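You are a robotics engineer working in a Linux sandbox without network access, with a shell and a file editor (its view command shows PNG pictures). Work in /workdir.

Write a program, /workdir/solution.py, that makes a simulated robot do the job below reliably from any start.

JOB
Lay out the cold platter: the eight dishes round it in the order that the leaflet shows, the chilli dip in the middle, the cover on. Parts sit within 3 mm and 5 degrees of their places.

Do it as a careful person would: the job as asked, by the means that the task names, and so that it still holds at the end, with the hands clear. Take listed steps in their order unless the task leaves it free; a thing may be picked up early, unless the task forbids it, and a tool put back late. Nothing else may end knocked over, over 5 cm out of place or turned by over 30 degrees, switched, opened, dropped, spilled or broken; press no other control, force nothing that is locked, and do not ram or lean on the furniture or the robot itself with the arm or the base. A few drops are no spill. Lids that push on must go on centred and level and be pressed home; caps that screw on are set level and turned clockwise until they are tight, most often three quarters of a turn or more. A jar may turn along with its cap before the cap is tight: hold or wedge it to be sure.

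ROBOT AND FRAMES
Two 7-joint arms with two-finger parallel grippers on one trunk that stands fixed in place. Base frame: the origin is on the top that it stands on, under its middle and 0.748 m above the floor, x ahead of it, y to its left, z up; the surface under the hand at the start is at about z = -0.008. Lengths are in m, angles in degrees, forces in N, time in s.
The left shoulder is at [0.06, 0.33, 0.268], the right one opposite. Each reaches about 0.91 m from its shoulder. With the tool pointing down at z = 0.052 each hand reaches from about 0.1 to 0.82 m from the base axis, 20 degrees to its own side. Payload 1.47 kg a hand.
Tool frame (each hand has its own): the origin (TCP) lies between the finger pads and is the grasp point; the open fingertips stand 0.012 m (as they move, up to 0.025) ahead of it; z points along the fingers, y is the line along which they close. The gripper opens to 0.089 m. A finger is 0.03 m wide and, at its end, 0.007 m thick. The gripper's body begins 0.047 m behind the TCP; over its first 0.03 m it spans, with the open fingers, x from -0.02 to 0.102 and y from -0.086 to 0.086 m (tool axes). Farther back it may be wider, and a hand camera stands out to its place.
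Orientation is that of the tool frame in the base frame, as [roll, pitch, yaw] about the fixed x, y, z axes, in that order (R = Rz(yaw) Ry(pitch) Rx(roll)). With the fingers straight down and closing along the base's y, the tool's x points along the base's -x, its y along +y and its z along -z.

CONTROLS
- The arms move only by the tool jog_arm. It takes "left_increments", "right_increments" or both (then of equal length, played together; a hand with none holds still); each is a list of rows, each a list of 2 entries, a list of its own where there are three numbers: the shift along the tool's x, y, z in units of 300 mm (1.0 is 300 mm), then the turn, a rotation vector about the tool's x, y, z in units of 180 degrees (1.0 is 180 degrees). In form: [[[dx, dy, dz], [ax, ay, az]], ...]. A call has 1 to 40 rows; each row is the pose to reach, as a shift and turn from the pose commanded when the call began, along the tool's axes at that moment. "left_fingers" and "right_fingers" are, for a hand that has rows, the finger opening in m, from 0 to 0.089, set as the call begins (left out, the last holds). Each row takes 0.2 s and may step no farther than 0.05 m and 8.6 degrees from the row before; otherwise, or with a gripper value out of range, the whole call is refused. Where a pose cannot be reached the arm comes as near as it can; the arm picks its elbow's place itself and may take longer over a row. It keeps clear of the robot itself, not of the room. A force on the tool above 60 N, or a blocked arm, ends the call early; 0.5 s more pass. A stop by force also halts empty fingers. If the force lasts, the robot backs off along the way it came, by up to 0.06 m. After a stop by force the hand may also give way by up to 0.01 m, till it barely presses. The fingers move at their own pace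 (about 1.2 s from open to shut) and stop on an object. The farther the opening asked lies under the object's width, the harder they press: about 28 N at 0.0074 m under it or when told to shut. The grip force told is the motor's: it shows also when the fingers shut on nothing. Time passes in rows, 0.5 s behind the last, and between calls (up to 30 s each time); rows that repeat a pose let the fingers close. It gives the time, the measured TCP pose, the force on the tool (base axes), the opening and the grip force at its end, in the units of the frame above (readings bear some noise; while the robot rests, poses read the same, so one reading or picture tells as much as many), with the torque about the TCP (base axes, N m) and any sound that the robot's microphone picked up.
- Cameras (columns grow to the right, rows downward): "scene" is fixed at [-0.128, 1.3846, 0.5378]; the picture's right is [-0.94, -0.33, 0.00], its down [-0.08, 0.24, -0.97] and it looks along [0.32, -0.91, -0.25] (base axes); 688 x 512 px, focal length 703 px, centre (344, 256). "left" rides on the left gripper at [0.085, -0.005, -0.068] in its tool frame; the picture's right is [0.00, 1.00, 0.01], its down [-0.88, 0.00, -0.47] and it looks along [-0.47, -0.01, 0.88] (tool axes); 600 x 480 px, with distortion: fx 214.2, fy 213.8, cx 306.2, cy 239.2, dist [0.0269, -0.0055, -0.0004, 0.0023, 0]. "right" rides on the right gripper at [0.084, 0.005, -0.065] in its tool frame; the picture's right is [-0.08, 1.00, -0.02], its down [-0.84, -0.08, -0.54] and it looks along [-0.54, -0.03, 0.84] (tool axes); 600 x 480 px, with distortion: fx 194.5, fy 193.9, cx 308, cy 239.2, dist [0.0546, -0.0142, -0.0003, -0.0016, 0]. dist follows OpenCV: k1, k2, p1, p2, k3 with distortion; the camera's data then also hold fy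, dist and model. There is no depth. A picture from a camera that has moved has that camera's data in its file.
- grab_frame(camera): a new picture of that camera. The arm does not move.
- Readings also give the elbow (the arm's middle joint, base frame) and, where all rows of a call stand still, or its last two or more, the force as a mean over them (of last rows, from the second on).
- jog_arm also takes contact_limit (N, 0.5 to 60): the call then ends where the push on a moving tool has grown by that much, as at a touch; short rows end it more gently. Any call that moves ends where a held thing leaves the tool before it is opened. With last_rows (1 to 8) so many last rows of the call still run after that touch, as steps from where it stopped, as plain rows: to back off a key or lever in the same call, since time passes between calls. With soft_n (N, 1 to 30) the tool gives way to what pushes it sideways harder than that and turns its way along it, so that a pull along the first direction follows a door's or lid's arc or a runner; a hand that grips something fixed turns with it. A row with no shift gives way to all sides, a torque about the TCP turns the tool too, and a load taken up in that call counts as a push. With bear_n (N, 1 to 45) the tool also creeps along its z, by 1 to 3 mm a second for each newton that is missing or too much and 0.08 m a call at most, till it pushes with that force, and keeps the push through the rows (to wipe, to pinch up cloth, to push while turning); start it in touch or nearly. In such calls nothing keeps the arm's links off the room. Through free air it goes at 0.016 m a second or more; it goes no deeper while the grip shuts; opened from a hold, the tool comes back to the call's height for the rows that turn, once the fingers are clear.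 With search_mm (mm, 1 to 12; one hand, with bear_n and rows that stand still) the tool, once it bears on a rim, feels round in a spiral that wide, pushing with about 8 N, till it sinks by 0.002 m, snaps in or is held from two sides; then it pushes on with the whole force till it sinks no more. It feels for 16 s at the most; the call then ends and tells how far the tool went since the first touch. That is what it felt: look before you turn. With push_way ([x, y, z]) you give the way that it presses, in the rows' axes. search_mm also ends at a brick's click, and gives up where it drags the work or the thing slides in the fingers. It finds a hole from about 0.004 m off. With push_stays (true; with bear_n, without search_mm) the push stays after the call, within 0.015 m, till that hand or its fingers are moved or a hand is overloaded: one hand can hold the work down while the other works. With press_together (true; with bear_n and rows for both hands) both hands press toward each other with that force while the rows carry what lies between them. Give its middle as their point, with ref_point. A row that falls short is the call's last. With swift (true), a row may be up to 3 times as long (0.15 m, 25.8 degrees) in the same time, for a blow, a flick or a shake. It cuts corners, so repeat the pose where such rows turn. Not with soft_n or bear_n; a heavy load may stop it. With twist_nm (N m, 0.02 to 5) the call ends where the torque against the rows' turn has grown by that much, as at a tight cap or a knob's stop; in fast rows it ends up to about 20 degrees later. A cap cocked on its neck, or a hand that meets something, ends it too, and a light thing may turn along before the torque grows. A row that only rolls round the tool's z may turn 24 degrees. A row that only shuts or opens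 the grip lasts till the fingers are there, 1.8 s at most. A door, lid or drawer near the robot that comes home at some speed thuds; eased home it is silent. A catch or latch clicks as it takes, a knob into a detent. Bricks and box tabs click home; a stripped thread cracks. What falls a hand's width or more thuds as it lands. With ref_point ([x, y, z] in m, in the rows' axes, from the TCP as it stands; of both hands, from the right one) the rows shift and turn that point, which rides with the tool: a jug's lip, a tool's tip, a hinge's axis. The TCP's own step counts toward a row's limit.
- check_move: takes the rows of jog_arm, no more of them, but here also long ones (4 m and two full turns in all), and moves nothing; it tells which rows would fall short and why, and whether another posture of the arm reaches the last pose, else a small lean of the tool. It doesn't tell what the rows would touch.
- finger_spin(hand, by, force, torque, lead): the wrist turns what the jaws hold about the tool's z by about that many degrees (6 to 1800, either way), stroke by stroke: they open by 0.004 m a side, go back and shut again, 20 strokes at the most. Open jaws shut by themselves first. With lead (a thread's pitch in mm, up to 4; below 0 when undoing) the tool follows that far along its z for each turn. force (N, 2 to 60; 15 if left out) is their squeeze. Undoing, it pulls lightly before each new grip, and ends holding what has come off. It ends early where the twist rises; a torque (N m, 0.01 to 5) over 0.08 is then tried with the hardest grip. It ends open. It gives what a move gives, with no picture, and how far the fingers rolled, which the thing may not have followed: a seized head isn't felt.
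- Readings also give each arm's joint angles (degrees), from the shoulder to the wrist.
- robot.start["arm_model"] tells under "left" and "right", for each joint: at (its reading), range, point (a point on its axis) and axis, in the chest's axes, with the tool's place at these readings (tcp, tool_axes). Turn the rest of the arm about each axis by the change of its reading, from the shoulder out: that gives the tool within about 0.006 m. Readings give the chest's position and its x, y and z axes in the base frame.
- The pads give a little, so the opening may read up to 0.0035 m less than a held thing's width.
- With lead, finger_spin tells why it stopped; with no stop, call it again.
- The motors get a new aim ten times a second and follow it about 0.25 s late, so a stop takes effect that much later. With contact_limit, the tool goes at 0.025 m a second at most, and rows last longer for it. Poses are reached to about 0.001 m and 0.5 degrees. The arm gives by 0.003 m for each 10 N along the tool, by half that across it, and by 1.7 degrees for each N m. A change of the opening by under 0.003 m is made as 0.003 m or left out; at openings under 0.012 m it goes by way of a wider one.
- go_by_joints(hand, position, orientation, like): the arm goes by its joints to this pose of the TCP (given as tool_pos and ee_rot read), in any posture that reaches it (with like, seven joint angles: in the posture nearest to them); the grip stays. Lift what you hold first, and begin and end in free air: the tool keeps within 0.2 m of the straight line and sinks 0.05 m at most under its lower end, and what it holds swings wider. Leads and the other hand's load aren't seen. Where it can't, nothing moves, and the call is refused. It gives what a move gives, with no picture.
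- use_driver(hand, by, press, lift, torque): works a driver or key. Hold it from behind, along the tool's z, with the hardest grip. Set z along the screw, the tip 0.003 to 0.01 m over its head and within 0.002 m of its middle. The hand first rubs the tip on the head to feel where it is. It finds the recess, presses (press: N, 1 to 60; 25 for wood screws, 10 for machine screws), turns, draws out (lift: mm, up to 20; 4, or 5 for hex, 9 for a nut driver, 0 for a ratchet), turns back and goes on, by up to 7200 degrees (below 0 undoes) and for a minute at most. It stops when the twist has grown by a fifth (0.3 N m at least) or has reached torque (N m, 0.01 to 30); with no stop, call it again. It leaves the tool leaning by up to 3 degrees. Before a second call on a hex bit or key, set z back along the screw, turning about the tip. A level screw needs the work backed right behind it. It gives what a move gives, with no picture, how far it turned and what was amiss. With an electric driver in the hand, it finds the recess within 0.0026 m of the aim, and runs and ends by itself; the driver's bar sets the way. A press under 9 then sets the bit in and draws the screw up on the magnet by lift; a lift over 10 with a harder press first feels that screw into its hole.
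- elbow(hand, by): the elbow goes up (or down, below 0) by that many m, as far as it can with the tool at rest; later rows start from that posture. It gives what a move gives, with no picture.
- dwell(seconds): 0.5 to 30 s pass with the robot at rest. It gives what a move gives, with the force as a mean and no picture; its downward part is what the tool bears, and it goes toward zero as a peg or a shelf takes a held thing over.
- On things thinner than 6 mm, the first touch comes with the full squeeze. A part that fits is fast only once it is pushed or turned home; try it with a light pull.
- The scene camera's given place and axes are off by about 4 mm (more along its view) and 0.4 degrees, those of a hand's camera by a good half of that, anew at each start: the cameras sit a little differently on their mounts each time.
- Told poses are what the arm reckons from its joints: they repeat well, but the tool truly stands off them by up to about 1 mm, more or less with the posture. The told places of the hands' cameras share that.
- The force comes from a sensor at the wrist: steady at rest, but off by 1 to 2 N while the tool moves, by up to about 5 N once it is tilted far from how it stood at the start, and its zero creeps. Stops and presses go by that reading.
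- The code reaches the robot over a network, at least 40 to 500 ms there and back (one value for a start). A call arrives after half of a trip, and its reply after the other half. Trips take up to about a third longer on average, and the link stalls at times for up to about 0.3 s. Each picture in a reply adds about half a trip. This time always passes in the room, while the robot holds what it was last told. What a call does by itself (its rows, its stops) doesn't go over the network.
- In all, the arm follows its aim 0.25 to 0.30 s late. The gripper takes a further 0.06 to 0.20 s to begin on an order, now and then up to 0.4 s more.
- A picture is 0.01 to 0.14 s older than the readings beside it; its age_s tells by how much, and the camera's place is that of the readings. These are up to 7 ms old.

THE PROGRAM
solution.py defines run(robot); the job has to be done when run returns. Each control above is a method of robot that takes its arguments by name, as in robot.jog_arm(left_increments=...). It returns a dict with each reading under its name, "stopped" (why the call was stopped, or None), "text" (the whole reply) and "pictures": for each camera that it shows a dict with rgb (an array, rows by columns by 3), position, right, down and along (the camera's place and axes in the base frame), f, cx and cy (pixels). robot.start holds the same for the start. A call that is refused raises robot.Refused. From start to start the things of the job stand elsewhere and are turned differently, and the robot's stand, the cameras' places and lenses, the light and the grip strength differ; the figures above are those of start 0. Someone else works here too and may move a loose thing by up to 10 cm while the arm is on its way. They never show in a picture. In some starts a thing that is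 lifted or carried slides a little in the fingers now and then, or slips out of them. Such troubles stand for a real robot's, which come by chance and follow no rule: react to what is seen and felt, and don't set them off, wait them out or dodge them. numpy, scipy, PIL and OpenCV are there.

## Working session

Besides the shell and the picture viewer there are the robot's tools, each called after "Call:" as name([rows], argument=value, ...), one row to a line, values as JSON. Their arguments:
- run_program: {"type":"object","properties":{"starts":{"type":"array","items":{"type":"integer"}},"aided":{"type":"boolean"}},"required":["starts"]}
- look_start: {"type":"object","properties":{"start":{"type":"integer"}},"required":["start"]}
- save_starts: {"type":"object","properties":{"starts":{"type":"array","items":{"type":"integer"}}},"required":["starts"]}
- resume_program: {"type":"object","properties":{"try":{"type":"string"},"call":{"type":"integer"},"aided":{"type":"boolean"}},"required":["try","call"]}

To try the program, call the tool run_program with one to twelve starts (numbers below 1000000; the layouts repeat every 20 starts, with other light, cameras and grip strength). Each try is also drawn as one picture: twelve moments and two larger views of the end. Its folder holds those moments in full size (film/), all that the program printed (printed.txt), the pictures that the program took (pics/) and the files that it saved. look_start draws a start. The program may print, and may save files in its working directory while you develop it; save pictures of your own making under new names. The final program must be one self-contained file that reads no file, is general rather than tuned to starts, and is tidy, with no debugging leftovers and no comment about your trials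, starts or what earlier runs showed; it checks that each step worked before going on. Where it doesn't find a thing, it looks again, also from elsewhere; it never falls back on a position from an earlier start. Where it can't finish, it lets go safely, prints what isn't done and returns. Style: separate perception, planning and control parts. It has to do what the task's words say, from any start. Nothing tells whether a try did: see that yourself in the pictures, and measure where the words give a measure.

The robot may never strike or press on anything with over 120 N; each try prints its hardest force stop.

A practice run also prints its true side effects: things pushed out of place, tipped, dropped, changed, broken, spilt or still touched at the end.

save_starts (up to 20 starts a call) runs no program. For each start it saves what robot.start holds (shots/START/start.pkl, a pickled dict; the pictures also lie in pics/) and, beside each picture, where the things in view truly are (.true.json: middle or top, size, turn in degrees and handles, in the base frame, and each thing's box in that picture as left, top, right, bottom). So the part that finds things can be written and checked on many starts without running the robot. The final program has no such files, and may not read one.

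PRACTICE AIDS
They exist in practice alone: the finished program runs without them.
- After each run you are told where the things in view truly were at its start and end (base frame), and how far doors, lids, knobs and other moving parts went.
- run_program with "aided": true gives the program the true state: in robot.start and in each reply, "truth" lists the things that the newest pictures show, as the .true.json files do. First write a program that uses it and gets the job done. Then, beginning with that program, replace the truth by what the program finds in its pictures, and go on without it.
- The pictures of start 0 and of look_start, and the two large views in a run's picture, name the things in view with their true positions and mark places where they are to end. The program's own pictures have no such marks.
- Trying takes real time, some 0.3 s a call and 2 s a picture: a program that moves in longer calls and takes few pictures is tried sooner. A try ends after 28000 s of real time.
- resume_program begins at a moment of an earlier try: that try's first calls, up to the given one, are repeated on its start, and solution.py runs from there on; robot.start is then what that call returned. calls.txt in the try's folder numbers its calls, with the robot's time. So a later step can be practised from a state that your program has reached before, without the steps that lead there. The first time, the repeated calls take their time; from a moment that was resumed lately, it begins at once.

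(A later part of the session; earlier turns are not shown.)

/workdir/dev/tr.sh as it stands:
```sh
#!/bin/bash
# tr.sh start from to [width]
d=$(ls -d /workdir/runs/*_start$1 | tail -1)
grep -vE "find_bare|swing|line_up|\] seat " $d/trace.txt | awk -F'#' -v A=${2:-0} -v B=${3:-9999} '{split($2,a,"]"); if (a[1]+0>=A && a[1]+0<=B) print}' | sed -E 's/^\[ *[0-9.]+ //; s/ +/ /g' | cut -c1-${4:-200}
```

Call:
run_program(starts=[108,109,110,111,113,114,115,116,117,118,119], aided=true)

```text
start 108: the program ran to its end; ended at 484 s after 282 calls; force stops 0; side effects: none; picture: runs/014_start108/film.png
truly, at the start (base frame, m): lacquer platter middle [0.362, -0.182, 0.0], turned 68.0 degrees; roast pork dish middle [0.221, 0.037, 0.008], turned -48.0 degrees; cucumber dish middle [0.367, 0.245, 0.008], turned -16.0 degrees; tofu dish middle [0.401, 0.061, 0.008], turned 168.0 degrees; carrot dish middle [0.302, 0.046, 0.008], turned 97.0 degrees; black fungus dish middle [0.208, 0.217, 0.008], turned -143.0 degrees; pickled radish dish middle [0.295, 0.235, 0.008], turned -80.0 degrees; peanut dish middle [0.229, 0.127, 0.008], turned -156.0 degrees; red cabbage dish middle [0.38, 0.162, 0.008], turned -166.0 degrees; chilli dip pot middle [0.314, 0.116, 0.011], turned 0.0 degrees; platter cover middle [0.393, -0.515, 0.025], turned 107.0 degrees; brown tray middle [0.301, 0.131, -0.004], turned -84.0 degrees; cold platter leaflet middle [0.67, -0.349, 0.123], turned -77.0 degrees
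truly, at the end (base frame, m): lacquer platter middle [0.32, -0.23, 0.0], turned 69.0 degrees; roast pork dish middle [0.383, -0.202, 0.012], turned -66.0 degrees; cucumber dish middle [0.384, -0.256, 0.012], turned -111.0 degrees; tofu dish middle [0.348, -0.293, 0.012], turned -156.0 degrees; carrot dish middle [0.296, -0.295, 0.012], turned 159.0 degrees; black fungus dish middle [0.207, 0.217, 0.008], turned -143.0 degrees; pickled radish dish middle [0.295, 0.235, 0.008], turned -80.0 degrees; peanut dish middle [0.229, 0.127, 0.008], turned -156.0 degrees; red cabbage dish middle [0.38, 0.162, 0.008], turned -166.0 degrees; chilli dip pot middle [0.314, 0.116, 0.011], turned 0.0 degrees; platter cover middle [0.393, -0.515, 0.025], turned 107.0 degrees
FAIL [402.3 180.    8. ] clock 484 calls 282 cpu 74 black fungus: it doesn't sink into its seat|Stopped: the cucumber can't be found. Not in place: roast pork, black fungus, pickled radi

start 109: the program ran to its end; ended at 522 s after 272 calls; force stops 0; side effects: none; picture: runs/014_start109/film.png
truly, at the start (base frame, m): lacquer platter middle [0.331, -0.172, 0.003], turned 18.0 degrees; roast pork dish middle [0.275, 0.068, 0.011], turned -92.0 degrees; cucumber dish middle [0.353, 0.23, 0.011], turned -167.0 degrees; tofu dish middle [0.357, 0.04, 0.011], turned 49.0 degrees; carrot dish middle [0.425, 0.061, 0.011], turned -114.0 degrees; black fungus dish middle [0.274, 0.162, 0.011], turned -118.0 degrees; pickled radish dish middle [0.277, 0.248, 0.011], turned 163.0 degrees; peanut dish middle [0.439, 0.149, 0.011], turned -57.0 degrees; red cabbage dish middle [0.44, 0.25, 0.011], turned 112.0 degrees; chilli dip pot middle [0.352, 0.142, 0.015], turned 167.0 degrees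; platter cover middle [0.232, -0.448, 0.03], turned 77.0 degrees; cold platter leaflet middle [0.564, -0.424, 0.125], turned -97.0 degrees; brown tray middle [0.358, 0.15, -0.001], turned -91.0 degrees; jug middle [0.832, -0.358, 0.166], turned -139.0 degrees
truly, at the end (base frame, m): lacquer platter middle [0.331, -0.172, 0.003], turned 18.0 degrees; roast pork dish middle [0.309, -0.1, 0.016], turned 17.0 degrees; cucumber dish middle [0.366, -0.105, 0.016], turned -27.0 degrees; tofu dish middle [0.404, -0.15, 0.016], turned -72.0 degrees; carrot dish middle [0.398, -0.207, 0.016], turned -118.0 degrees; black fungus dish middle [0.353, -0.244, 0.016], turned -162.0 degrees; pickled radish dish middle [0.298, -0.239, 0.016], turned 152.0 degrees; peanut dish middle [0.26, -0.194, 0.016], turned 108.0 degrees; red cabbage dish middle [0.265, -0.137, 0.016], turned 62.0 degrees; chilli dip pot middle [0.332, -0.171, 0.019], turned 123.0 degrees; platter cover middle [0.332, -0.171, 0.039], turned 154.0 degrees
OK [2.4 1.  0.3] clock 522 calls 272 cpu 29 platter is laid out and covered.

start 110: the program ran to its end; ended at 464 s after 257 calls; force stops 0; side effects: none; picture: runs/014_start110/film.png
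truly, at the start (base frame, m): lacquer platter middle [0.31, -0.1, 0.006], turned 2.0 degrees; roast pork dish middle [0.277, 0.354, 0.015], turned 57.0 degrees; cucumber dish middle [0.361, 0.339, 0.015], turned -24.0 degrees; tofu dish middle [0.243, 0.269, 0.015], turned -159.0 degrees; carrot dish middle [0.232, 0.179, 0.015], turned 56.0 degrees; black fungus dish middle [0.299, 0.152, 0.015], turned -108.0 degrees; pickled radish dish middle [0.433, 0.314, 0.015], turned -153.0 degrees; peanut dish middle [0.409, 0.234, 0.015], turned 90.0 degrees; red cabbage dish middle [0.374, 0.153, 0.015], turned 80.0 degrees; chilli dip pot middle [0.329, 0.262, 0.018], turned 76.0 degrees; platter cover middle [0.298, -0.424, 0.032], turned -114.0 degrees; brown tray middle [0.325, 0.247, 0.003], turned -105.0 degrees; cold platter leaflet middle [0.57, -0.413, 0.129], turned -88.0 degrees
truly, at the end (base frame, m): lacquer platter middle [0.31, -0.1, 0.006], turned 2.0 degrees; roast pork dish middle [0.359, -0.049, 0.018], turned -44.0 degrees; cucumber dish middle [0.38, -0.099, 0.018], turned -88.0 degrees; tofu dish middle [0.362, -0.148, 0.018], turned -134.0 degrees; carrot dish middle [0.313, -0.17, 0.018], turned -178.0 degrees; black fungus dish middle [0.263, -0.151, 0.018], turned 137.0 degrees; pickled radish dish middle [0.241, -0.102, 0.018], turned 92.0 degrees; peanut dish middle [0.26, -0.053, 0.018], turned 47.0 degrees; red cabbage dish middle [0.309, -0.031, 0.018], turned 2.0 degrees; chilli dip pot middle [0.31, -0.1, 0.022], turned 46.0 degrees; platter cover middle [0.31, -0.101, 0.04], turned -37.0 degrees
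OK [1.6 1.  0.1] clock 464 calls 257 cpu 27 chilli dip: it isn't where it was|platter is laid out and covered.

start 111: the program ran to its end; ended at 575 s after 307 calls; force stops 0; side effects: none; picture: runs/014_start111/film.png
truly, at the start (base frame, m): lacquer platter middle [0.327, 0.004, 0.003], turned -87.0 degrees; roast pork dish middle [0.243, 0.206, 0.012], turned -71.0 degrees; cucumber dish middle [0.41, 0.198, 0.012], turned 66.0 degrees; tofu dish middle [0.385, 0.395, 0.012], turned -177.0 degrees; carrot dish middle [0.323, 0.202, 0.012], turned 82.0 degrees; black fungus dish middle [0.235, 0.293, 0.012], turned -48.0 degrees; pickled radish dish middle [0.223, 0.4, 0.012], turned 154.0 degrees; peanut dish middle [0.411, 0.303, 0.012], turned -49.0 degrees; red cabbage dish middle [0.299, 0.393, 0.012], turned -113.0 degrees; chilli dip pot middle [0.336, 0.304, 0.015], turned 63.0 degrees; platter cover middle [0.332, -0.304, 0.031], turned -47.0 degrees; cold platter leaflet middle [0.613, -0.105, 0.125], turned -81.0 degrees; brown tray middle [0.322, 0.304, -0.001], turned -83.0 degrees
truly, at the end (base frame, m): lacquer platter middle [0.327, 0.003, 0.003], turned -87.0 degrees; roast pork dish middle [0.33, -0.073, 0.017], turned -177.0 degrees; cucumber dish middle [0.275, -0.054, 0.017], turned 138.0 degrees; tofu dish middle [0.25, 0.0, 0.017], turned 92.0 degrees; carrot dish middle [0.27, 0.055, 0.017], turned 48.0 degrees; black fungus dish middle [0.325, 0.081, 0.017], turned 2.0 degrees; pickled radish dish middle [0.38, 0.061, 0.017], turned -42.0 degrees; peanut dish middle [0.404, 0.006, 0.017], turned -87.0 degrees; red cabbage dish middle [0.385, -0.048, 0.017], turned -133.0 degrees; chilli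 dip pot middle [0.327, 0.004, 0.02], turned 20.0 degrees; platter cover middle [0.328, 0.003, 0.04], turned -30.0 degrees
OK [2.4 1.  0.1] clock 575 calls 307 cpu 33 platter is laid out and covered.

start 113: the program ran to its end; ended at 540 s after 295 calls; force stops 0; side effects: none; picture: runs/014_start113/film.png
truly, at the start (base frame, m): lacquer platter middle [0.371, -0.123, 0.01], turned -124.0 degrees; roast pork dish middle [0.408, 0.288, 0.019], turned 92.0 degrees; cucumber dish middle [0.331, 0.097, 0.019], turned -94.0 degrees; tofu dish middle [0.242, 0.207, 0.019], turned -133.0 degrees; carrot dish middle [0.41, 0.186, 0.019], turned -25.0 degrees; black fungus dish middle [0.243, 0.095, 0.019], turned -140.0 degrees; pickled radish dish middle [0.231, 0.297, 0.019], turned -133.0 degrees; peanut dish middle [0.409, 0.095, 0.019], turned -6.0 degrees; red cabbage dish middle [0.327, 0.287, 0.019], turned -7.0 degrees; chilli dip pot middle [0.33, 0.189, 0.022], turned 17.0 degrees; platter cover middle [0.342, -0.47, 0.037], turned 172.0 degrees; brown tray middle [0.324, 0.198, 0.006], turned -86.0 degrees; cold platter leaflet middle [0.662, -0.274, 0.132], turned -81.0 degrees
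truly, at the end (base frame, m): lacquer platter middle [0.371, -0.123, 0.01], turned -125.0 degrees; roast pork dish middle [0.443, -0.111, 0.023], turned -80.0 degrees; cucumber dish middle [0.431, -0.165, 0.023], turned -125.0 degrees; tofu dish middle [0.384, -0.195, 0.023], turned -170.0 degrees; carrot dish middle [0.329, -0.183, 0.023], turned 145.0 degrees; black fungus dish middle [0.299, -0.137, 0.023], turned 100.0 degrees; pickled radish dish middle [0.31, -0.082, 0.023], turned 56.0 degrees; peanut dish middle [0.359, -0.051, 0.023], turned 10.0 degrees; red cabbage dish middle [0.413, -0.063, 0.023], turned -35.0 degrees; chilli dip pot middle [0.372, -0.123, 0.026], turned 12.0 degrees; platter cover middle [0.372, -0.124, 0.045], turned -103.0 degrees
OK [1.7 1.  0.4] clock 540 calls 295 cpu 31 platter is laid out and covered.

start 114: the program ran to its end; ended at 459 s after 239 calls; force stops 0; side effects: none; picture: runs/014_start114/film.png
truly, at the start (base frame, m): lacquer platter middle [0.309, -0.053, 0.005], turned 50.0 degrees; roast pork dish middle [0.299, 0.417, 0.013], turned -143.0 degrees; cucumber dish middle [0.38, 0.406, 0.013], turned -54.0 degrees; tofu dish middle [0.382, 0.224, 0.013], turned -85.0 degrees; carrot dish middle [0.479, 0.303, 0.013], turned 40.0 degrees; black fungus dish middle [0.47, 0.218, 0.013], turned 131.0 degrees; pickled radish dish middle [0.312, 0.326, 0.013], turned -174.0 degrees; peanut dish middle [0.466, 0.411, 0.013], turned 14.0 degrees; red cabbage dish middle [0.305, 0.234, 0.013], turned -106.0 degrees; chilli dip pot middle [0.4, 0.313, 0.017], turned -7.0 degrees; platter cover middle [0.286, -0.376, 0.031], turned 170.0 degrees; brown tray middle [0.388, 0.309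, 0.002], turned -91.0 degrees; cold platter leaflet middle [0.566, -0.316, 0.128], turned -102.0 degrees; jug middle [0.848, -0.159, 0.167], turned -102.0 degrees
truly, at the end (base frame, m): lacquer platter middle [0.309, -0.053, 0.005], turned 50.0 degrees; roast pork dish middle [0.239, -0.06, 0.017], turned 96.0 degrees; cucumber dish middle [0.255, -0.008, 0.017], turned 50.0 degrees; tofu dish middle [0.303, 0.016, 0.017], turned 5.0 degrees; carrot dish middle [0.354, 0.0, 0.017], turned -40.0 degrees; black fungus dish middle [0.378, -0.046, 0.017], turned -85.0 degrees; pickled radish dish middle [0.362, -0.097, 0.017], turned -130.0 degrees; peanut dish middle [0.316, -0.122, 0.017], turned -175.0 degrees; red cabbage dish middle [0.264, -0.107, 0.017], turned 141.0 degrees; chilli dip pot middle [0.308, -0.053, 0.021], turned -47.0 degrees; platter cover middle [0.309, -0.053, 0.038], turned -124.0 degrees
OK [1.3 1.  1.1] clock 459 calls 239 cpu 25 platter is laid out and covered.

start 115: the program ran to its end; ended at 400 s after 232 calls; force stops 0; side effects: none; picture: runs/014_start115/film.png
truly, at the start (base frame, m): lacquer platter middle [0.34, -0.081, 0.002], turned -147.0 degrees; roast pork dish middle [0.261, 0.338, 0.01], turned -110.0 degrees; cucumber dish middle [0.299, 0.145, 0.01], turned -14.0 degrees; tofu dish middle [0.44, 0.369, 0.01], turned 36.0 degrees; carrot dish middle [0.341, 0.351, 0.01], turned -75.0 degrees; black fungus dish middle [0.384, 0.164, 0.01], turned 2.0 degrees; pickled radish dish middle [0.466, 0.168, 0.01], turned 62.0 degrees; peanut dish middle [0.453, 0.267, 0.01], turned -126.0 degrees; red cabbage dish middle [0.289, 0.236, 0.01], turned -127.0 degrees; chilli dip pot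 middle [0.376, 0.265, 0.014], turned -4.0 degrees; platter cover middle [0.326, -0.423, 0.029], turned 82.0 degrees; brown tray middle [0.37, 0.256, -0.002], turned -82.0 degrees; cold platter leaflet middle [0.628, -0.393, 0.124], turned -81.0 degrees
truly, at the end (base frame, m): lacquer platter middle [0.34, -0.081, 0.002], turned -147.0 degrees; roast pork dish middle [0.277, -0.121, 0.015], turned 122.0 degrees; cucumber dish middle [0.268, -0.064, 0.015], turned 77.0 degrees; tofu dish middle [0.301, -0.017, 0.015], turned 32.0 degrees; carrot dish middle [0.357, -0.008, 0.015], turned -13.0 degrees; black fungus dish middle [0.403, -0.041, 0.015], turned -58.0 degrees; pickled radish dish middle [0.412, -0.097, 0.015], turned -102.0 degrees; peanut dish middle [0.38, -0.143, 0.015], turned -148.0 degrees; red cabbage dish middle [0.324, -0.153, 0.015], turned 167.0 degrees; chilli dip pot middle [0.34, -0.08, 0.018], turned -47.0 degrees; platter cover middle [0.34, -0.081, 0.037], turned 130.0 degrees
OK [2.4 1.  0.4] clock 400 calls 232 cpu 24 platter is laid out and covered.

start 116: the program ran to its end; ended at 494 s after 290 calls; force stops 0; side effects: none; picture: runs/014_start116/film.png
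truly, at the start (base frame, m): lacquer platter middle [0.332, -0.229, 0.009], turned -120.0 degrees; roast pork dish middle [0.274, 0.148, 0.017], turned -103.0 degrees; cucumber dish middle [0.273, 0.23, 0.017], turned -174.0 degrees; tofu dish middle [0.263, 0.03, 0.017], turned 90.0 degrees; carrot dish middle [0.354, 0.035, 0.017], turned 21.0 degrees; black fungus dish middle [0.428, 0.007, 0.017], turned -65.0 degrees; pickled radish dish middle [0.424, 0.113, 0.017], turned 60.0 degrees; peanut dish middle [0.437, 0.218, 0.017], turned -128.0 degrees; red cabbage dish middle [0.355, 0.223, 0.017], turned -128.0 degrees; chilli dip pot middle [0.337, 0.108, 0.021], turned -22.0 degrees; platter cover middle [0.23, -0.555, 0.035], turned -65.0 degrees; cold platter leaflet middle [0.604, -0.399, 0.131], turned -93.0 degrees; brown tray middle [0.352, 0.126, 0.005], turned -94.0 degrees; jug middle [0.86, -0.258, 0.175], turned -88.0 degrees
truly, at the end (base frame, m): lacquer platter middle [0.332, -0.229, 0.009], turned -120.0 degrees; roast pork dish middle [0.351, -0.298, 0.022], turned -165.0 degrees; cucumber dish middle [0.297, -0.292, 0.022], turned 149.0 degrees; tofu dish middle [0.263, -0.248, 0.022], turned 105.0 degrees; carrot dish middle [0.27, -0.193, 0.022], turned 60.0 degrees; black fungus dish middle [0.314, -0.159, 0.022], turned 15.0 degrees; pickled radish dish middle [0.369, -0.165, 0.022], turned -30.0 degrees; peanut dish middle [0.402, -0.208, 0.022], turned -75.0 degrees; red cabbage dish middle [0.396, -0.264, 0.022], turned -119.0 degrees; chilli dip pot middle [0.333, -0.228, 0.025], turned -67.0 degrees; platter cover middle [0.333, -0.228, 0.044], turned -5.0 degrees
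OK [2.3 1.  0.4] clock 494 calls 290 cpu 33 roast pork: there is no room for the fingers|platter is laid out and covered.

start 117: the program ran to its end; ended at 497 s after 246 calls; force stops 0; side effects: none; picture: runs/014_start117/film.png
truly, at the start (base frame, m): lacquer platter middle [0.32, -0.052, 0.006], turned 2.0 degrees; roast pork dish middle [0.314, 0.251, 0.014], turned 163.0 degrees; cucumber dish middle [0.39, 0.352, 0.014], turned 25.0 degrees; tofu dish middle [0.468, 0.257, 0.014], turned -105.0 degrees; carrot dish middle [0.49, 0.328, 0.014], turned 70.0 degrees; black fungus dish middle [0.298, 0.345, 0.014], turned 79.0 degrees; pickled radish dish middle [0.477, 0.139, 0.014], turned 149.0 degrees; peanut dish middle [0.382, 0.149, 0.014], turned -82.0 degrees; red cabbage dish middle [0.3, 0.154, 0.014], turned -134.0 degrees; chilli dip pot middle [0.384, 0.235, 0.017], turned 85.0 degrees; platter cover middle [0.283, -0.403, 0.032], turned 68.0 degrees; brown tray middle [0.389, 0.247, 0.002], turned -94.0 degrees; cold platter leaflet middle [0.588, -0.38, 0.128], turned -92.0 degrees
truly, at the end (base frame, m): lacquer platter middle [0.32, -0.052, 0.006], turned 2.0 degrees; roast pork dish middle [0.249, -0.055, 0.018], turned 92.0 degrees; cucumber dish middle [0.268, -0.002, 0.018], turned 46.0 degrees; tofu dish middle [0.319, 0.02, 0.018], turned 2.0 degrees; carrot dish middle [0.37, 0.0, 0.018], turned -44.0 degrees; black fungus dish middle [0.392, -0.05, 0.018], turned -89.0 degrees; pickled radish dish middle [0.373, -0.101, 0.018], turned -133.0 degrees; peanut dish middle [0.323, -0.124, 0.018], turned -179.0 degrees; red cabbage dish middle [0.272, -0.104, 0.018], turned 136.0 degrees; platter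 cover middle [0.32, -0.051, 0.04], turned 126.0 degrees
truly, parts that move: red mooncake box inner wall turns from 90 (shut) to 0 (open) degrees: 0 at the start, 0 to 0 on the way, 0 at the end
OK [1.7 1.  0.3] clock 497 calls 246 cpu 27 platter is laid out and covered.

start 118: the program ran to its end; ended at 669 s after 363 calls; force stops 0; side effects: none; picture: runs/014_start118/film.png
truly, at the start (base frame, m): lacquer platter middle [0.372, -0.18, 0.007], turned 157.0 degrees; roast pork dish middle [0.26, 0.04, 0.015], turned -115.0 degrees; cucumber dish middle [0.192, 0.209, 0.015], turned 38.0 degrees; tofu dish middle [0.112, 0.175, 0.015], turned -57.0 degrees; carrot dish middle [0.281, 0.153, 0.015], turned 34.0 degrees; black fungus dish middle [0.254, 0.238, 0.015], turned -123.0 degrees; pickled radish dish middle [0.135, 0.106, 0.015], turned 158.0 degrees; peanut dish middle [0.18, 0.014, 0.015], turned -18.0 degrees; red cabbage dish middle [0.344, 0.071, 0.015], turned 100.0 degrees; chilli dip pot middle [0.208, 0.121, 0.018], turned -62.0 degrees; platter cover middle [0.549, -0.511, 0.032], turned 111.0 degrees; brown tray middle [0.218, 0.129, 0.004], turned -64.0 degrees; cold platter leaflet middle [0.736, -0.189, 0.13], turned -58.0 degrees
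truly, at the end (base frame, m): lacquer platter middle [0.372, -0.18, 0.007], turned 157.0 degrees; roast pork dish middle [0.346, -0.116, 0.019], turned 22.0 degrees; cucumber dish middle [0.4, -0.117, 0.019], turned -23.0 degrees; tofu dish middle [0.435, -0.155, 0.019], turned -68.0 degrees; carrot dish middle [0.434, -0.206, 0.019], turned -113.0 degrees; black fungus dish middle [0.397, -0.242, 0.019], turned -158.0 degrees; pickled radish dish middle [0.345, -0.243, 0.019], turned 157.0 degrees; peanut dish middle [0.309, -0.204, 0.019], turned 112.0 degrees; red cabbage dish middle [0.31, -0.152, 0.019], turned 67.0 degrees; chilli dip pot middle [0.372, -0.18, 0.022], turned -116.0 degrees; platter cover middle [0.372, -0.18, 0.039], turned 148.0 degrees
OK [1.7 0.  0.1] clock 669 calls 363 cpu 34 tofu: the fingers didn't close on it properly|platter is laid out and covered.

start 119: the program ran to its end; ended at 546 s after 294 calls; force stops 0; side effects: none; picture: runs/014_start119/film.png
truly, at the start (base frame, m): lacquer platter middle [0.36, -0.068, 0.007], turned -129.0 degrees; roast pork dish middle [0.507, 0.138, 0.016], turned 66.0 degrees; cucumber dish middle [0.348, 0.256, 0.016], turned 164.0 degrees; tofu dish middle [0.426, 0.332, 0.016], turned -147.0 degrees; carrot dish middle [0.336, 0.179, 0.016], turned 81.0 degrees; black fungus dish middle [0.413, 0.151, 0.016], turned -64.0 degrees; pickled radish dish middle [0.519, 0.331, 0.016], turned -132.0 degrees; peanut dish middle [0.36, 0.367, 0.016], turned 70.0 degrees; red cabbage dish middle [0.512, 0.237, 0.016], turned -51.0 degrees; chilli dip pot middle [0.44, 0.247, 0.019], turned -14.0 degrees; platter cover middle [0.259, -0.416, 0.034], turned 82.0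 degrees; brown tray middle [0.433, 0.256, 0.004], turned -96.0 degrees; cold platter leaflet middle [0.592, -0.36, 0.13], turned -98.0 degrees
truly, at the end (base frame, m): lacquer platter middle [0.361, -0.07, 0.007], turned -129.0 degrees; roast pork dish middle [0.416, -0.116, 0.02], turned -129.0 degrees; cucumber dish middle [0.369, -0.141, 0.02], turned -174.0 degrees; tofu dish middle [0.315, -0.126, 0.02], turned 141.0 degrees; carrot dish middle [0.289, -0.077, 0.02], turned 96.0 degrees; black fungus dish middle [0.306, -0.025, 0.02], turned 51.0 degrees; pickled radish dish middle [0.354, 0.001, 0.02], turned 6.0 degrees; peanut dish middle [0.406, -0.014, 0.02], turned -39.0 degrees; red cabbage dish middle [0.431, -0.063, 0.02], turned -84.0 degrees; chilli dip pot middle [0.36, -0.07, 0.023], turned -39.0 degrees; platter cover middle [0.361, -0.07, 0.042], turned 132.0 degrees
OK [1.3 0.  0.3] clock 546 calls 294 cpu 32 cover: it isn't where it was|platter is laid out and covered.
```

```bash
cd /workdir && dev/tr.sh 108 135 9999 250 | grep -v "platter_shift" | head -60; echo; dev/tr.sh 116 60 120 220 | grep -v "platter_shift\|name_f" | head -20; echo; dev/tr.sh 118 100 170 220 | grep -v "platter_shift\|name_f" | grep -A12 "choose_move .tofu" | head -24
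```

```text
#135] in_seat tofu True <[-0.2 -0.5 -0.5] y-0.3 t1.2>
#139] choose_move [carrot:<[302.1 46.5 -7.4] y96.7 t0.2> true[0.302, 0.046, 0.008] 97.0 t0] -> Move(carrot,left,seats=True,cost=0.1,Grip(180,p0,[6. 6.],0.0)) 0.0s
#141] track carrot:<[302.1 46.5 -7.4] y96.7 t0.2> true[0.302, 0.046, 0.008] 97.0 t0 -> Fit(0.84,1,<[302.5 46.4 -7.1] y96.8 t0.1>)
#144] feel False [ 0.2 -0. 0.2] [ 47. 6. 2. 149. 0. 25. -34.]
#145] pick [carrot:<[302.5 46.4 -7.1] y96.8 t0.1> true[0.302, 0.046, 0.008] 97.0 t0] -> <[ 0. -0. 36.7] y180.0 t180.0> 0.1s
#148] fit_held [] -> Fit(0.59,1,<[ 293.8 -293.9 39. ] y158.4 t0.1>) 0.1s
#150] feel True [-1.1 -0.4 5.5] [70. 52. 0. 72. -0. 55. 48.]
#153] in_seat carrot True <[-0.8 0.4 0. ] y0.2 t0.6>
#154] check_move left hand would fall short: row 15, 27, 28, 29, 30, 31, 32 (row 15: the arm would meet the robot's body; short by 0.021 m and 0.0 degrees; another posture of the arm reaches the last pose)
#158] choose_move [black fungus:<[208.9 216.3 -6.6] y-142.7 t0.5> true[0.208, 0.217, 0.008] -143.0 t0] -> Move(black fungus,right,seats=True,cost=4.7,Grip(180,p0,[6. 6.],0.0)) 0.0s
#160] track black fungus:<[208.9 216.3 -6.6] y-142.7 t0.5> true[0.208, 0.217, 0.008] -143.0 t0 -> Fit(0.83,1,<[207.5 216.2 -7.1] y-143.1 t0.3>)
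#163] feel False [-0.7 -0. -0.4] [ 66. 34. 11. 104. -9. 42. 44.]
#164] pick [black fungus:<[207.5 216.2 -7.1] y-143.1 t0.3> true[0.208, 0.217, 0.008] -143.0 t0] -> <[ 0. -0. 36.7] y180.0 t180.0> 0.1s
#167] fit_held [] -> Fit(0.70,1,<[ 257.6 -258.8 35.8] y113.8 t0.3>) 0.1s
#169] feel True [ 0. 0.4 11.1] [ 25. -29. -8. 181. -8. 29. 91.]
#172] fit_held [] -> Fit(0.69,1,<[ 257.6 -258.3 37.3] y113.8 t0.3>) 0.1s
#174] feel True [-0.1 0.5 10.1] [ 24. -28. -7. 180. -7. 29. 91.]
#177] fit_held [] -> Fit(0.70,1,<[ 256.4 -258.1 37.3] y113.8 t0.3>) 0.1s
#179] feel True [ 0.2 0.3 10.6] [ 24. -28. -6. 180. -6. 29. 90.]
#182] feel True [ 0.3 1.4 10.6] [ 63. 35. 14. 104. -12. 43. 46.]
#184] SAY The black fungus: it doesn't sink into its seat; looking again.
#185] jog_arm , 0.505] right hand out of reach, approached as far as the arm can: row 1 (row 1: the arm would meet the other arm; short by 0.012 m and 0.0 degrees) right joints allow a turn about the tool's z of: [140.0, -250.0] chest position: [0.0,
#187] jog_arm , 0.505] right hand out of reach, approached as far as the arm can: row 1 (row 1: the arm would meet the other arm; short by 0.011 m and 0.0 degrees) right joints allow a turn about the tool's z of: [140.0, -250.0] chest position: [0.0,
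#189] jog_arm , 0.505] right hand out of reach, approached as far as the arm can: row 1 (row 1: the arm would meet the other arm; short by 0.011 m and 0.0 degrees) right joints allow a turn about the tool's z of: [140.0, -250.0] chest position: [0.0,
#190] find_standing [] -> [Fit(0.85,3,<[206.4 216. -7.4] y-143.2 t0.5>), Fit(0.84,3,<[295. 233.9 -7.2] y-80.0 t0.5>), Fit(0.84,3,<[379.5 159.8 -6.9] y-166.7 t0.5>), Fit(0.83,3,<[228.2 126.7 -6.7] y-156.2 t0.6>), Fit(0.48,3,<[227.1 232.7 24.5] y-141.2
#190] find_standing [] -> [Fit(0.68,3,<[312.9 116.9 -4.5] y0.0 t0.4>)] 0.5s
#190] find_again [black fungus:<[206.4 216. -7.4] y-143.2 t0.5> true[0.207, 0.217, 0.008] -143.0 t0] -> True 1.9s
#191] jog_arm , 0.505] right hand out of reach, approached as far as the arm can: row 1 (row 1: the arm would meet the other arm; short by 0.011 m and 0.0 degrees) right joints allow a turn about the tool's z of: [140.0, -250.0] chest position: [0.0,
#193] jog_arm , 0.505] right hand out of reach, approached as far as the arm can: row 1 (row 1: the arm would meet the other arm; short by 0.011 m and 0.0 degrees) right joints allow a turn about the tool's z of: [140.0, -250.0] chest position: [0.0,
#195] jog_arm , 0.505] right hand out of reach, approached as far as the arm can: row 1 (row 1: the arm would meet the other arm; short by 0.011 m and 0.0 degrees) right joints allow a turn about the tool's z of: [140.0, -250.0] chest position: [0.0,
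#196] track roast pork:<[ 379.7 -205.8 -2.8] y-66.4 t0.5> true[0.383, -0.202, 0.012] -66.0 t0 -> Fit(0.00,0,<[ 379.7 -205.8 -2.8] y-66.4 t0.5>)
#196] track cucumber:<[ 380.7 -258.9 -1.7] y-111.4 t0.6> true[0.384, -0.256, 0.012] -111.0 t0 -> Fit(0.00,0,<[ 380.7 -258.9 -1.7] y-111.4 t0.6>)
#196] track tofu:<[ 344.4 -295.2 -1.8] y-156.7 t1.2> true[0.348, -0.293, 0.012] -156.0 t0 -> Fit(0.00,0,<[ 344.4 -295.2 -1.8] y-156.7 t1.2>)
#196] track carrot:<[ 292.7 -297.4 -1.3] y158.8 t0.6> true[0.296, -0.295, 0.012] 159.0 t0 -> Fit(0.51,0,<[ 293.3 -298.2 -0.5] y157.7 t2.3>)
#197] jog_arm , 0.505] right hand out of reach, approached as far as the arm can: row 1 (row 1: the arm would meet the other arm; short by 0.011 m and 0.0 degrees) right joints allow a turn about the tool's z of: [140.0, -250.0] chest position: [0.0,
#199] jog_arm , 0.505] right hand out of reach, approached as far as the arm can: row 1 (row 1: the arm would meet the other arm; short by 0.011 m and 0.0 degrees) right joints allow a turn about the tool's z of: [140.0, -250.0] chest position: [0.0,
#201] jog_arm , 0.505] right hand out of reach, approached as far as the arm can: row 1 (row 1: the arm would meet the other arm; short by 0.011 m and 0.0 degrees) right joints allow a turn about the tool's z of: [140.0, -250.0] chest position: [0.0,
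#202] find_standing [] -> [] 0.4s
#202] find_standing [] -> [] 0.5s
#202] find_tipped [] -> Fit(0.35,3,<[ 295.7 -111.4 2.9] y42.7 t9.2>) 2.1s
#202] find_again [roast pork:<[ 379.7 -206. -2.8] y-66.4 t0.5> true[0.383, -0.202, 0.012] -66.0 t0] -> False 3.1s
#203] jog_arm , 0.505] right hand out of reach, approached as far as the arm can: row 1 (row 1: the arm would meet the other arm; short by 0.011 m and 0.0 degrees) right joints allow a turn about the tool's z of: [140.0, -250.0] chest position: [0.0,
#205] jog_arm , 0.505] right hand out of reach, approached as far as the arm can: row 1 (row 1: the arm would meet the other arm; short by 0.011 m and 0.0 degrees) right joints allow a turn about the tool's z of: [140.0, -250.0] chest position: [0.0,
#207] jog_arm , 0.505] right hand out of reach, approached as far as the arm can: row 1 (row 1: the arm would meet the other arm; short by 0.011 m and 0.0 degrees) right joints allow a turn about the tool's z of: [140.0, -250.0] chest position: [0.0,
#208] find_standing [] -> [] 0.4s
#208] find_standing [] -> [] 0.4s
#208] find_tipped [] -> Fit(0.35,3,<[ 295. -100.1 6.7] y47.5 t9.4>) 2.1s
#208] find_again [roast pork:<[ 379.7 -206. -2.8] y-66.4 t0.5> true[0.383, -0.202, 0.012] -66.0 t0] -> False 3.1s
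#209] jog_arm , 0.505] right hand out of reach, approached as far as the arm can: row 1 (row 1: the arm would meet the other arm; short by 0.011 m and 0.0 degrees) right joints allow a turn about the tool's z of: [140.0, -250.0] chest position: [0.0,
#211] jog_arm , 0.505] right hand out of reach, approached as far as the arm can: row 1 (row 1: the arm would meet the other arm; short by 0.011 m and 0.0 degrees) right joints allow a turn about the tool's z of: [140.0, -250.0] chest position: [0.0,
#213] jog_arm , 0.505] right hand out of reach, approached as far as the arm can: row 1 (row 1: the arm would meet the other arm; short by 0.011 m and 0.0 degrees) right joints allow a turn about the tool's z of: [140.0, -250.0] chest position: [0.0,
#214] find_standing [] -> [Fit(0.85,3,<[206.4 216. -7.4] y-143.2 t0.5>), Fit(0.85,3,<[295.1 233.9 -7.1] y-80.0 t0.5>), Fit(0.84,3,<[379.5 159.8 -6.9] y-166.7 t0.5>), Fit(0.83,3,<[228.2 126.8 -6.6] y-156.2 t0.6>), Fit(0.57,3,<[233.9 151.5 16.9] y-152.
#214] find_standing [] -> [Fit(0.68,3,<[312.9 116.9 -4.5] y-0.0 t0.4>)] 0.5s
#214] find_tipped [] -> Fit(0.00,0,<[285. 243.2 26.1] y18.0 t90.0>) 1.8s
#214] find_again [roast pork:<[ 379.7 -206. -2.8] y-66.4 t0.5> true[0.383, -0.202, 0.012] -66.0 t0] -> False 3.8s
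#215] jog_arm , 0.505] right hand out of reach, approached as far as the arm can: row 1 (row 1: the arm would meet the other arm; short by 0.011 m and 0.0 degrees) right joints allow a turn about the tool's z of: [140.0, -250.0] chest position: [0.0,
#217] jog_arm , 0.505] right hand out of reach, approached as far as the arm can: row 1 (row 1: the arm would meet the other arm; short by 0.011 m and 0.0 degrees) right joints allow a turn about the tool's z of: [140.0, -250.0] chest position: [0.0,
#219] jog_arm , 0.505] right hand out of reach, approached as far as the arm can: row 1 (row 1: the arm would meet the other arm; short by 0.011 m and 0.0 degrees) right joints allow a turn about the tool's z of: [140.0, -250.0] chest position: [0.0,
#220] find_standing [] -> [Fit(0.83,3,<[228.2 126.8 -6.6] y-156.1 t0.5>), Fit(0.57,3,<[233.6 150.9 16.4] y-153.2 t5.9>)] 0.7s
#220] find_standing [] -> [Fit(0.67,3,<[312.9 116.8 -4.5] y0.0 t0.4>)] 0.5s

#64] find_standing [] -> [Fit(0.88,3,<[274.9 146.8 1. ] y-102.5 t0.5>), Fit(0.87,2,<[355.3 222.6 1.1] y-128.1 t0.6>), Fit(0.87,3,<[423.9 112.6 1.5] y60.2 t0.8>), Fit(0.86,3,<[354.7 35. 1.5] y21.6 t0.5>), Fit(0.84,3,<[273
#64] find_standing [] -> [Fit(0.72,3,<[337.4 107.4 1.9] y0.0 t0.8>)] 0.2s
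#64] assign_pockets [] -> None 0.1s
#68] choose_move [roast pork:<[274.9 146.8 1. ] y-102.5 t0.5> true[0.274, 0.148, 0.017] -103.0 t0] -> Move(roast pork,right,seats=True,cost=5.4,Grip(180,p0,[1.058 6. ],5.4)) 0.0s
#70] track roast pork:<[274.9 146.8 1. ] y-102.5 t0.5> true[0.274, 0.148, 0.017] -103.0 t0 -> Fit(0.91,1,<[274.3 146.4 0.9] y-102.6 t0.2>)
#70] SAY The roast pork: there is no room for the fingers; looking again.
#76] find_standing [] -> [Fit(0.88,3,<[274.5 146.9 1.4] y-102.6 t0.5>), Fit(0.87,3,<[273.4 228.6 1.6] y-174.2 t1.1>), Fit(0.86,3,<[354.8 222.2 1.6] y-128.0 t0.5>), Fit(0.85,2,<[354. 35. 2.3] y21.3 t0.3>), Fit(0.84,2,<[42
#76] find_standing [] -> [Fit(0.68,3,<[337. 107.6 2.2] y-0.0 t0.5>)] 0.6s
#76] find_again [roast pork:<[274.5 146.9 1.4] y-102.6 t0.5> true[0.274, 0.148, 0.017] -103.0 t0] -> True 2.7s
#92] choose_move [roast pork:<[274.5 146.9 1.4] y-102.6 t0.5> true[0.274, 0.148, 0.017] -103.0 t0] -> Move(roast pork,right,seats=False,cost=2.1,Grip(90,p0,[6. 3.634],1.4)) 0.5s
#94] track roast pork:<[274.5 146.9 1.4] y-102.6 t0.5> true[0.274, 0.148, 0.017] -103.0 t0 -> Fit(0.85,1,<[273.8 147. 0.5] y-102.7 t0.1>)
#97] feel False [-0.3 0.4 0.1] [ 56. 27. 8. 116. -6. 38. 81.]
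#98] pick [roast pork:<[273.8 147. 0.5] y-102.7 t0.1> true[0.274, 0.147, 0.017] -103.0 t0] -> <[-16. -0. 33.5] y90.0 t180.0> 0.1s
#101] feel True [-0.1 0.7 7.1] [ 61. 19. 14. 130. -9. 32. 82.]
#109] find_standing [] -> [Fit(0.86,2,<[354.6 221.6 1.8] y-128.9 t0.9>), Fit(0.85,2,<[272.9 229. 1.3] y-174.0 t0.5>), Fit(0.84,2,<[354.4 33.6 1.1] y21.3 t0.3>), Fit(0.77,3,<[262.9 29.8 1.9] y90.3 t0.8>), Fit(0.64,3,<[163
#109] find_standing [] -> [Fit(0.60,2,<[336.4 107.2 2.3] y-0.0 t0.4>)] 0.6s
#109] find_again [roast pork:<[163.7 119.3 -2.2] y-90.3 t0.8> true[0.164, 0.12, 0.014] -90.0 t0] -> True 3.0s
#118] choose_move [roast pork:<[163.7 119.3 -2.2] y-90.3 t0.8> true[0.164, 0.12, 0.014] -90.0 t0] -> Move(roast pork,right,seats=True,cost=0.1,Grip(180,p0,[6. 6.],0.0)) 0.0s
#120] track roast pork:<[163.7 119.3 -2.2] y-90.3 t0.8> true[0.164, 0.12, 0.014] -90.0 t0 -> Fit(0.64,1,<[163.8 118.9 -3.4] y-90.4 t0.2>)

#157] choose_move [tofu:<[112.6 175.6 0.7] y-56.9 t0.1> true[0.112, 0.175, 0.015] -57.0 t0] -> Move(tofu,left,seats=False,cost=8.2,Grip(180,p45,[6. 6.],5.1)) 0.5s
#161] feel False [-0.1 -0.3 0.4] [ 158. -55. -102. 148. -40. 83. -134.]
#164] SAY The tofu: the fingers didn't close on it properly; looking again.
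```

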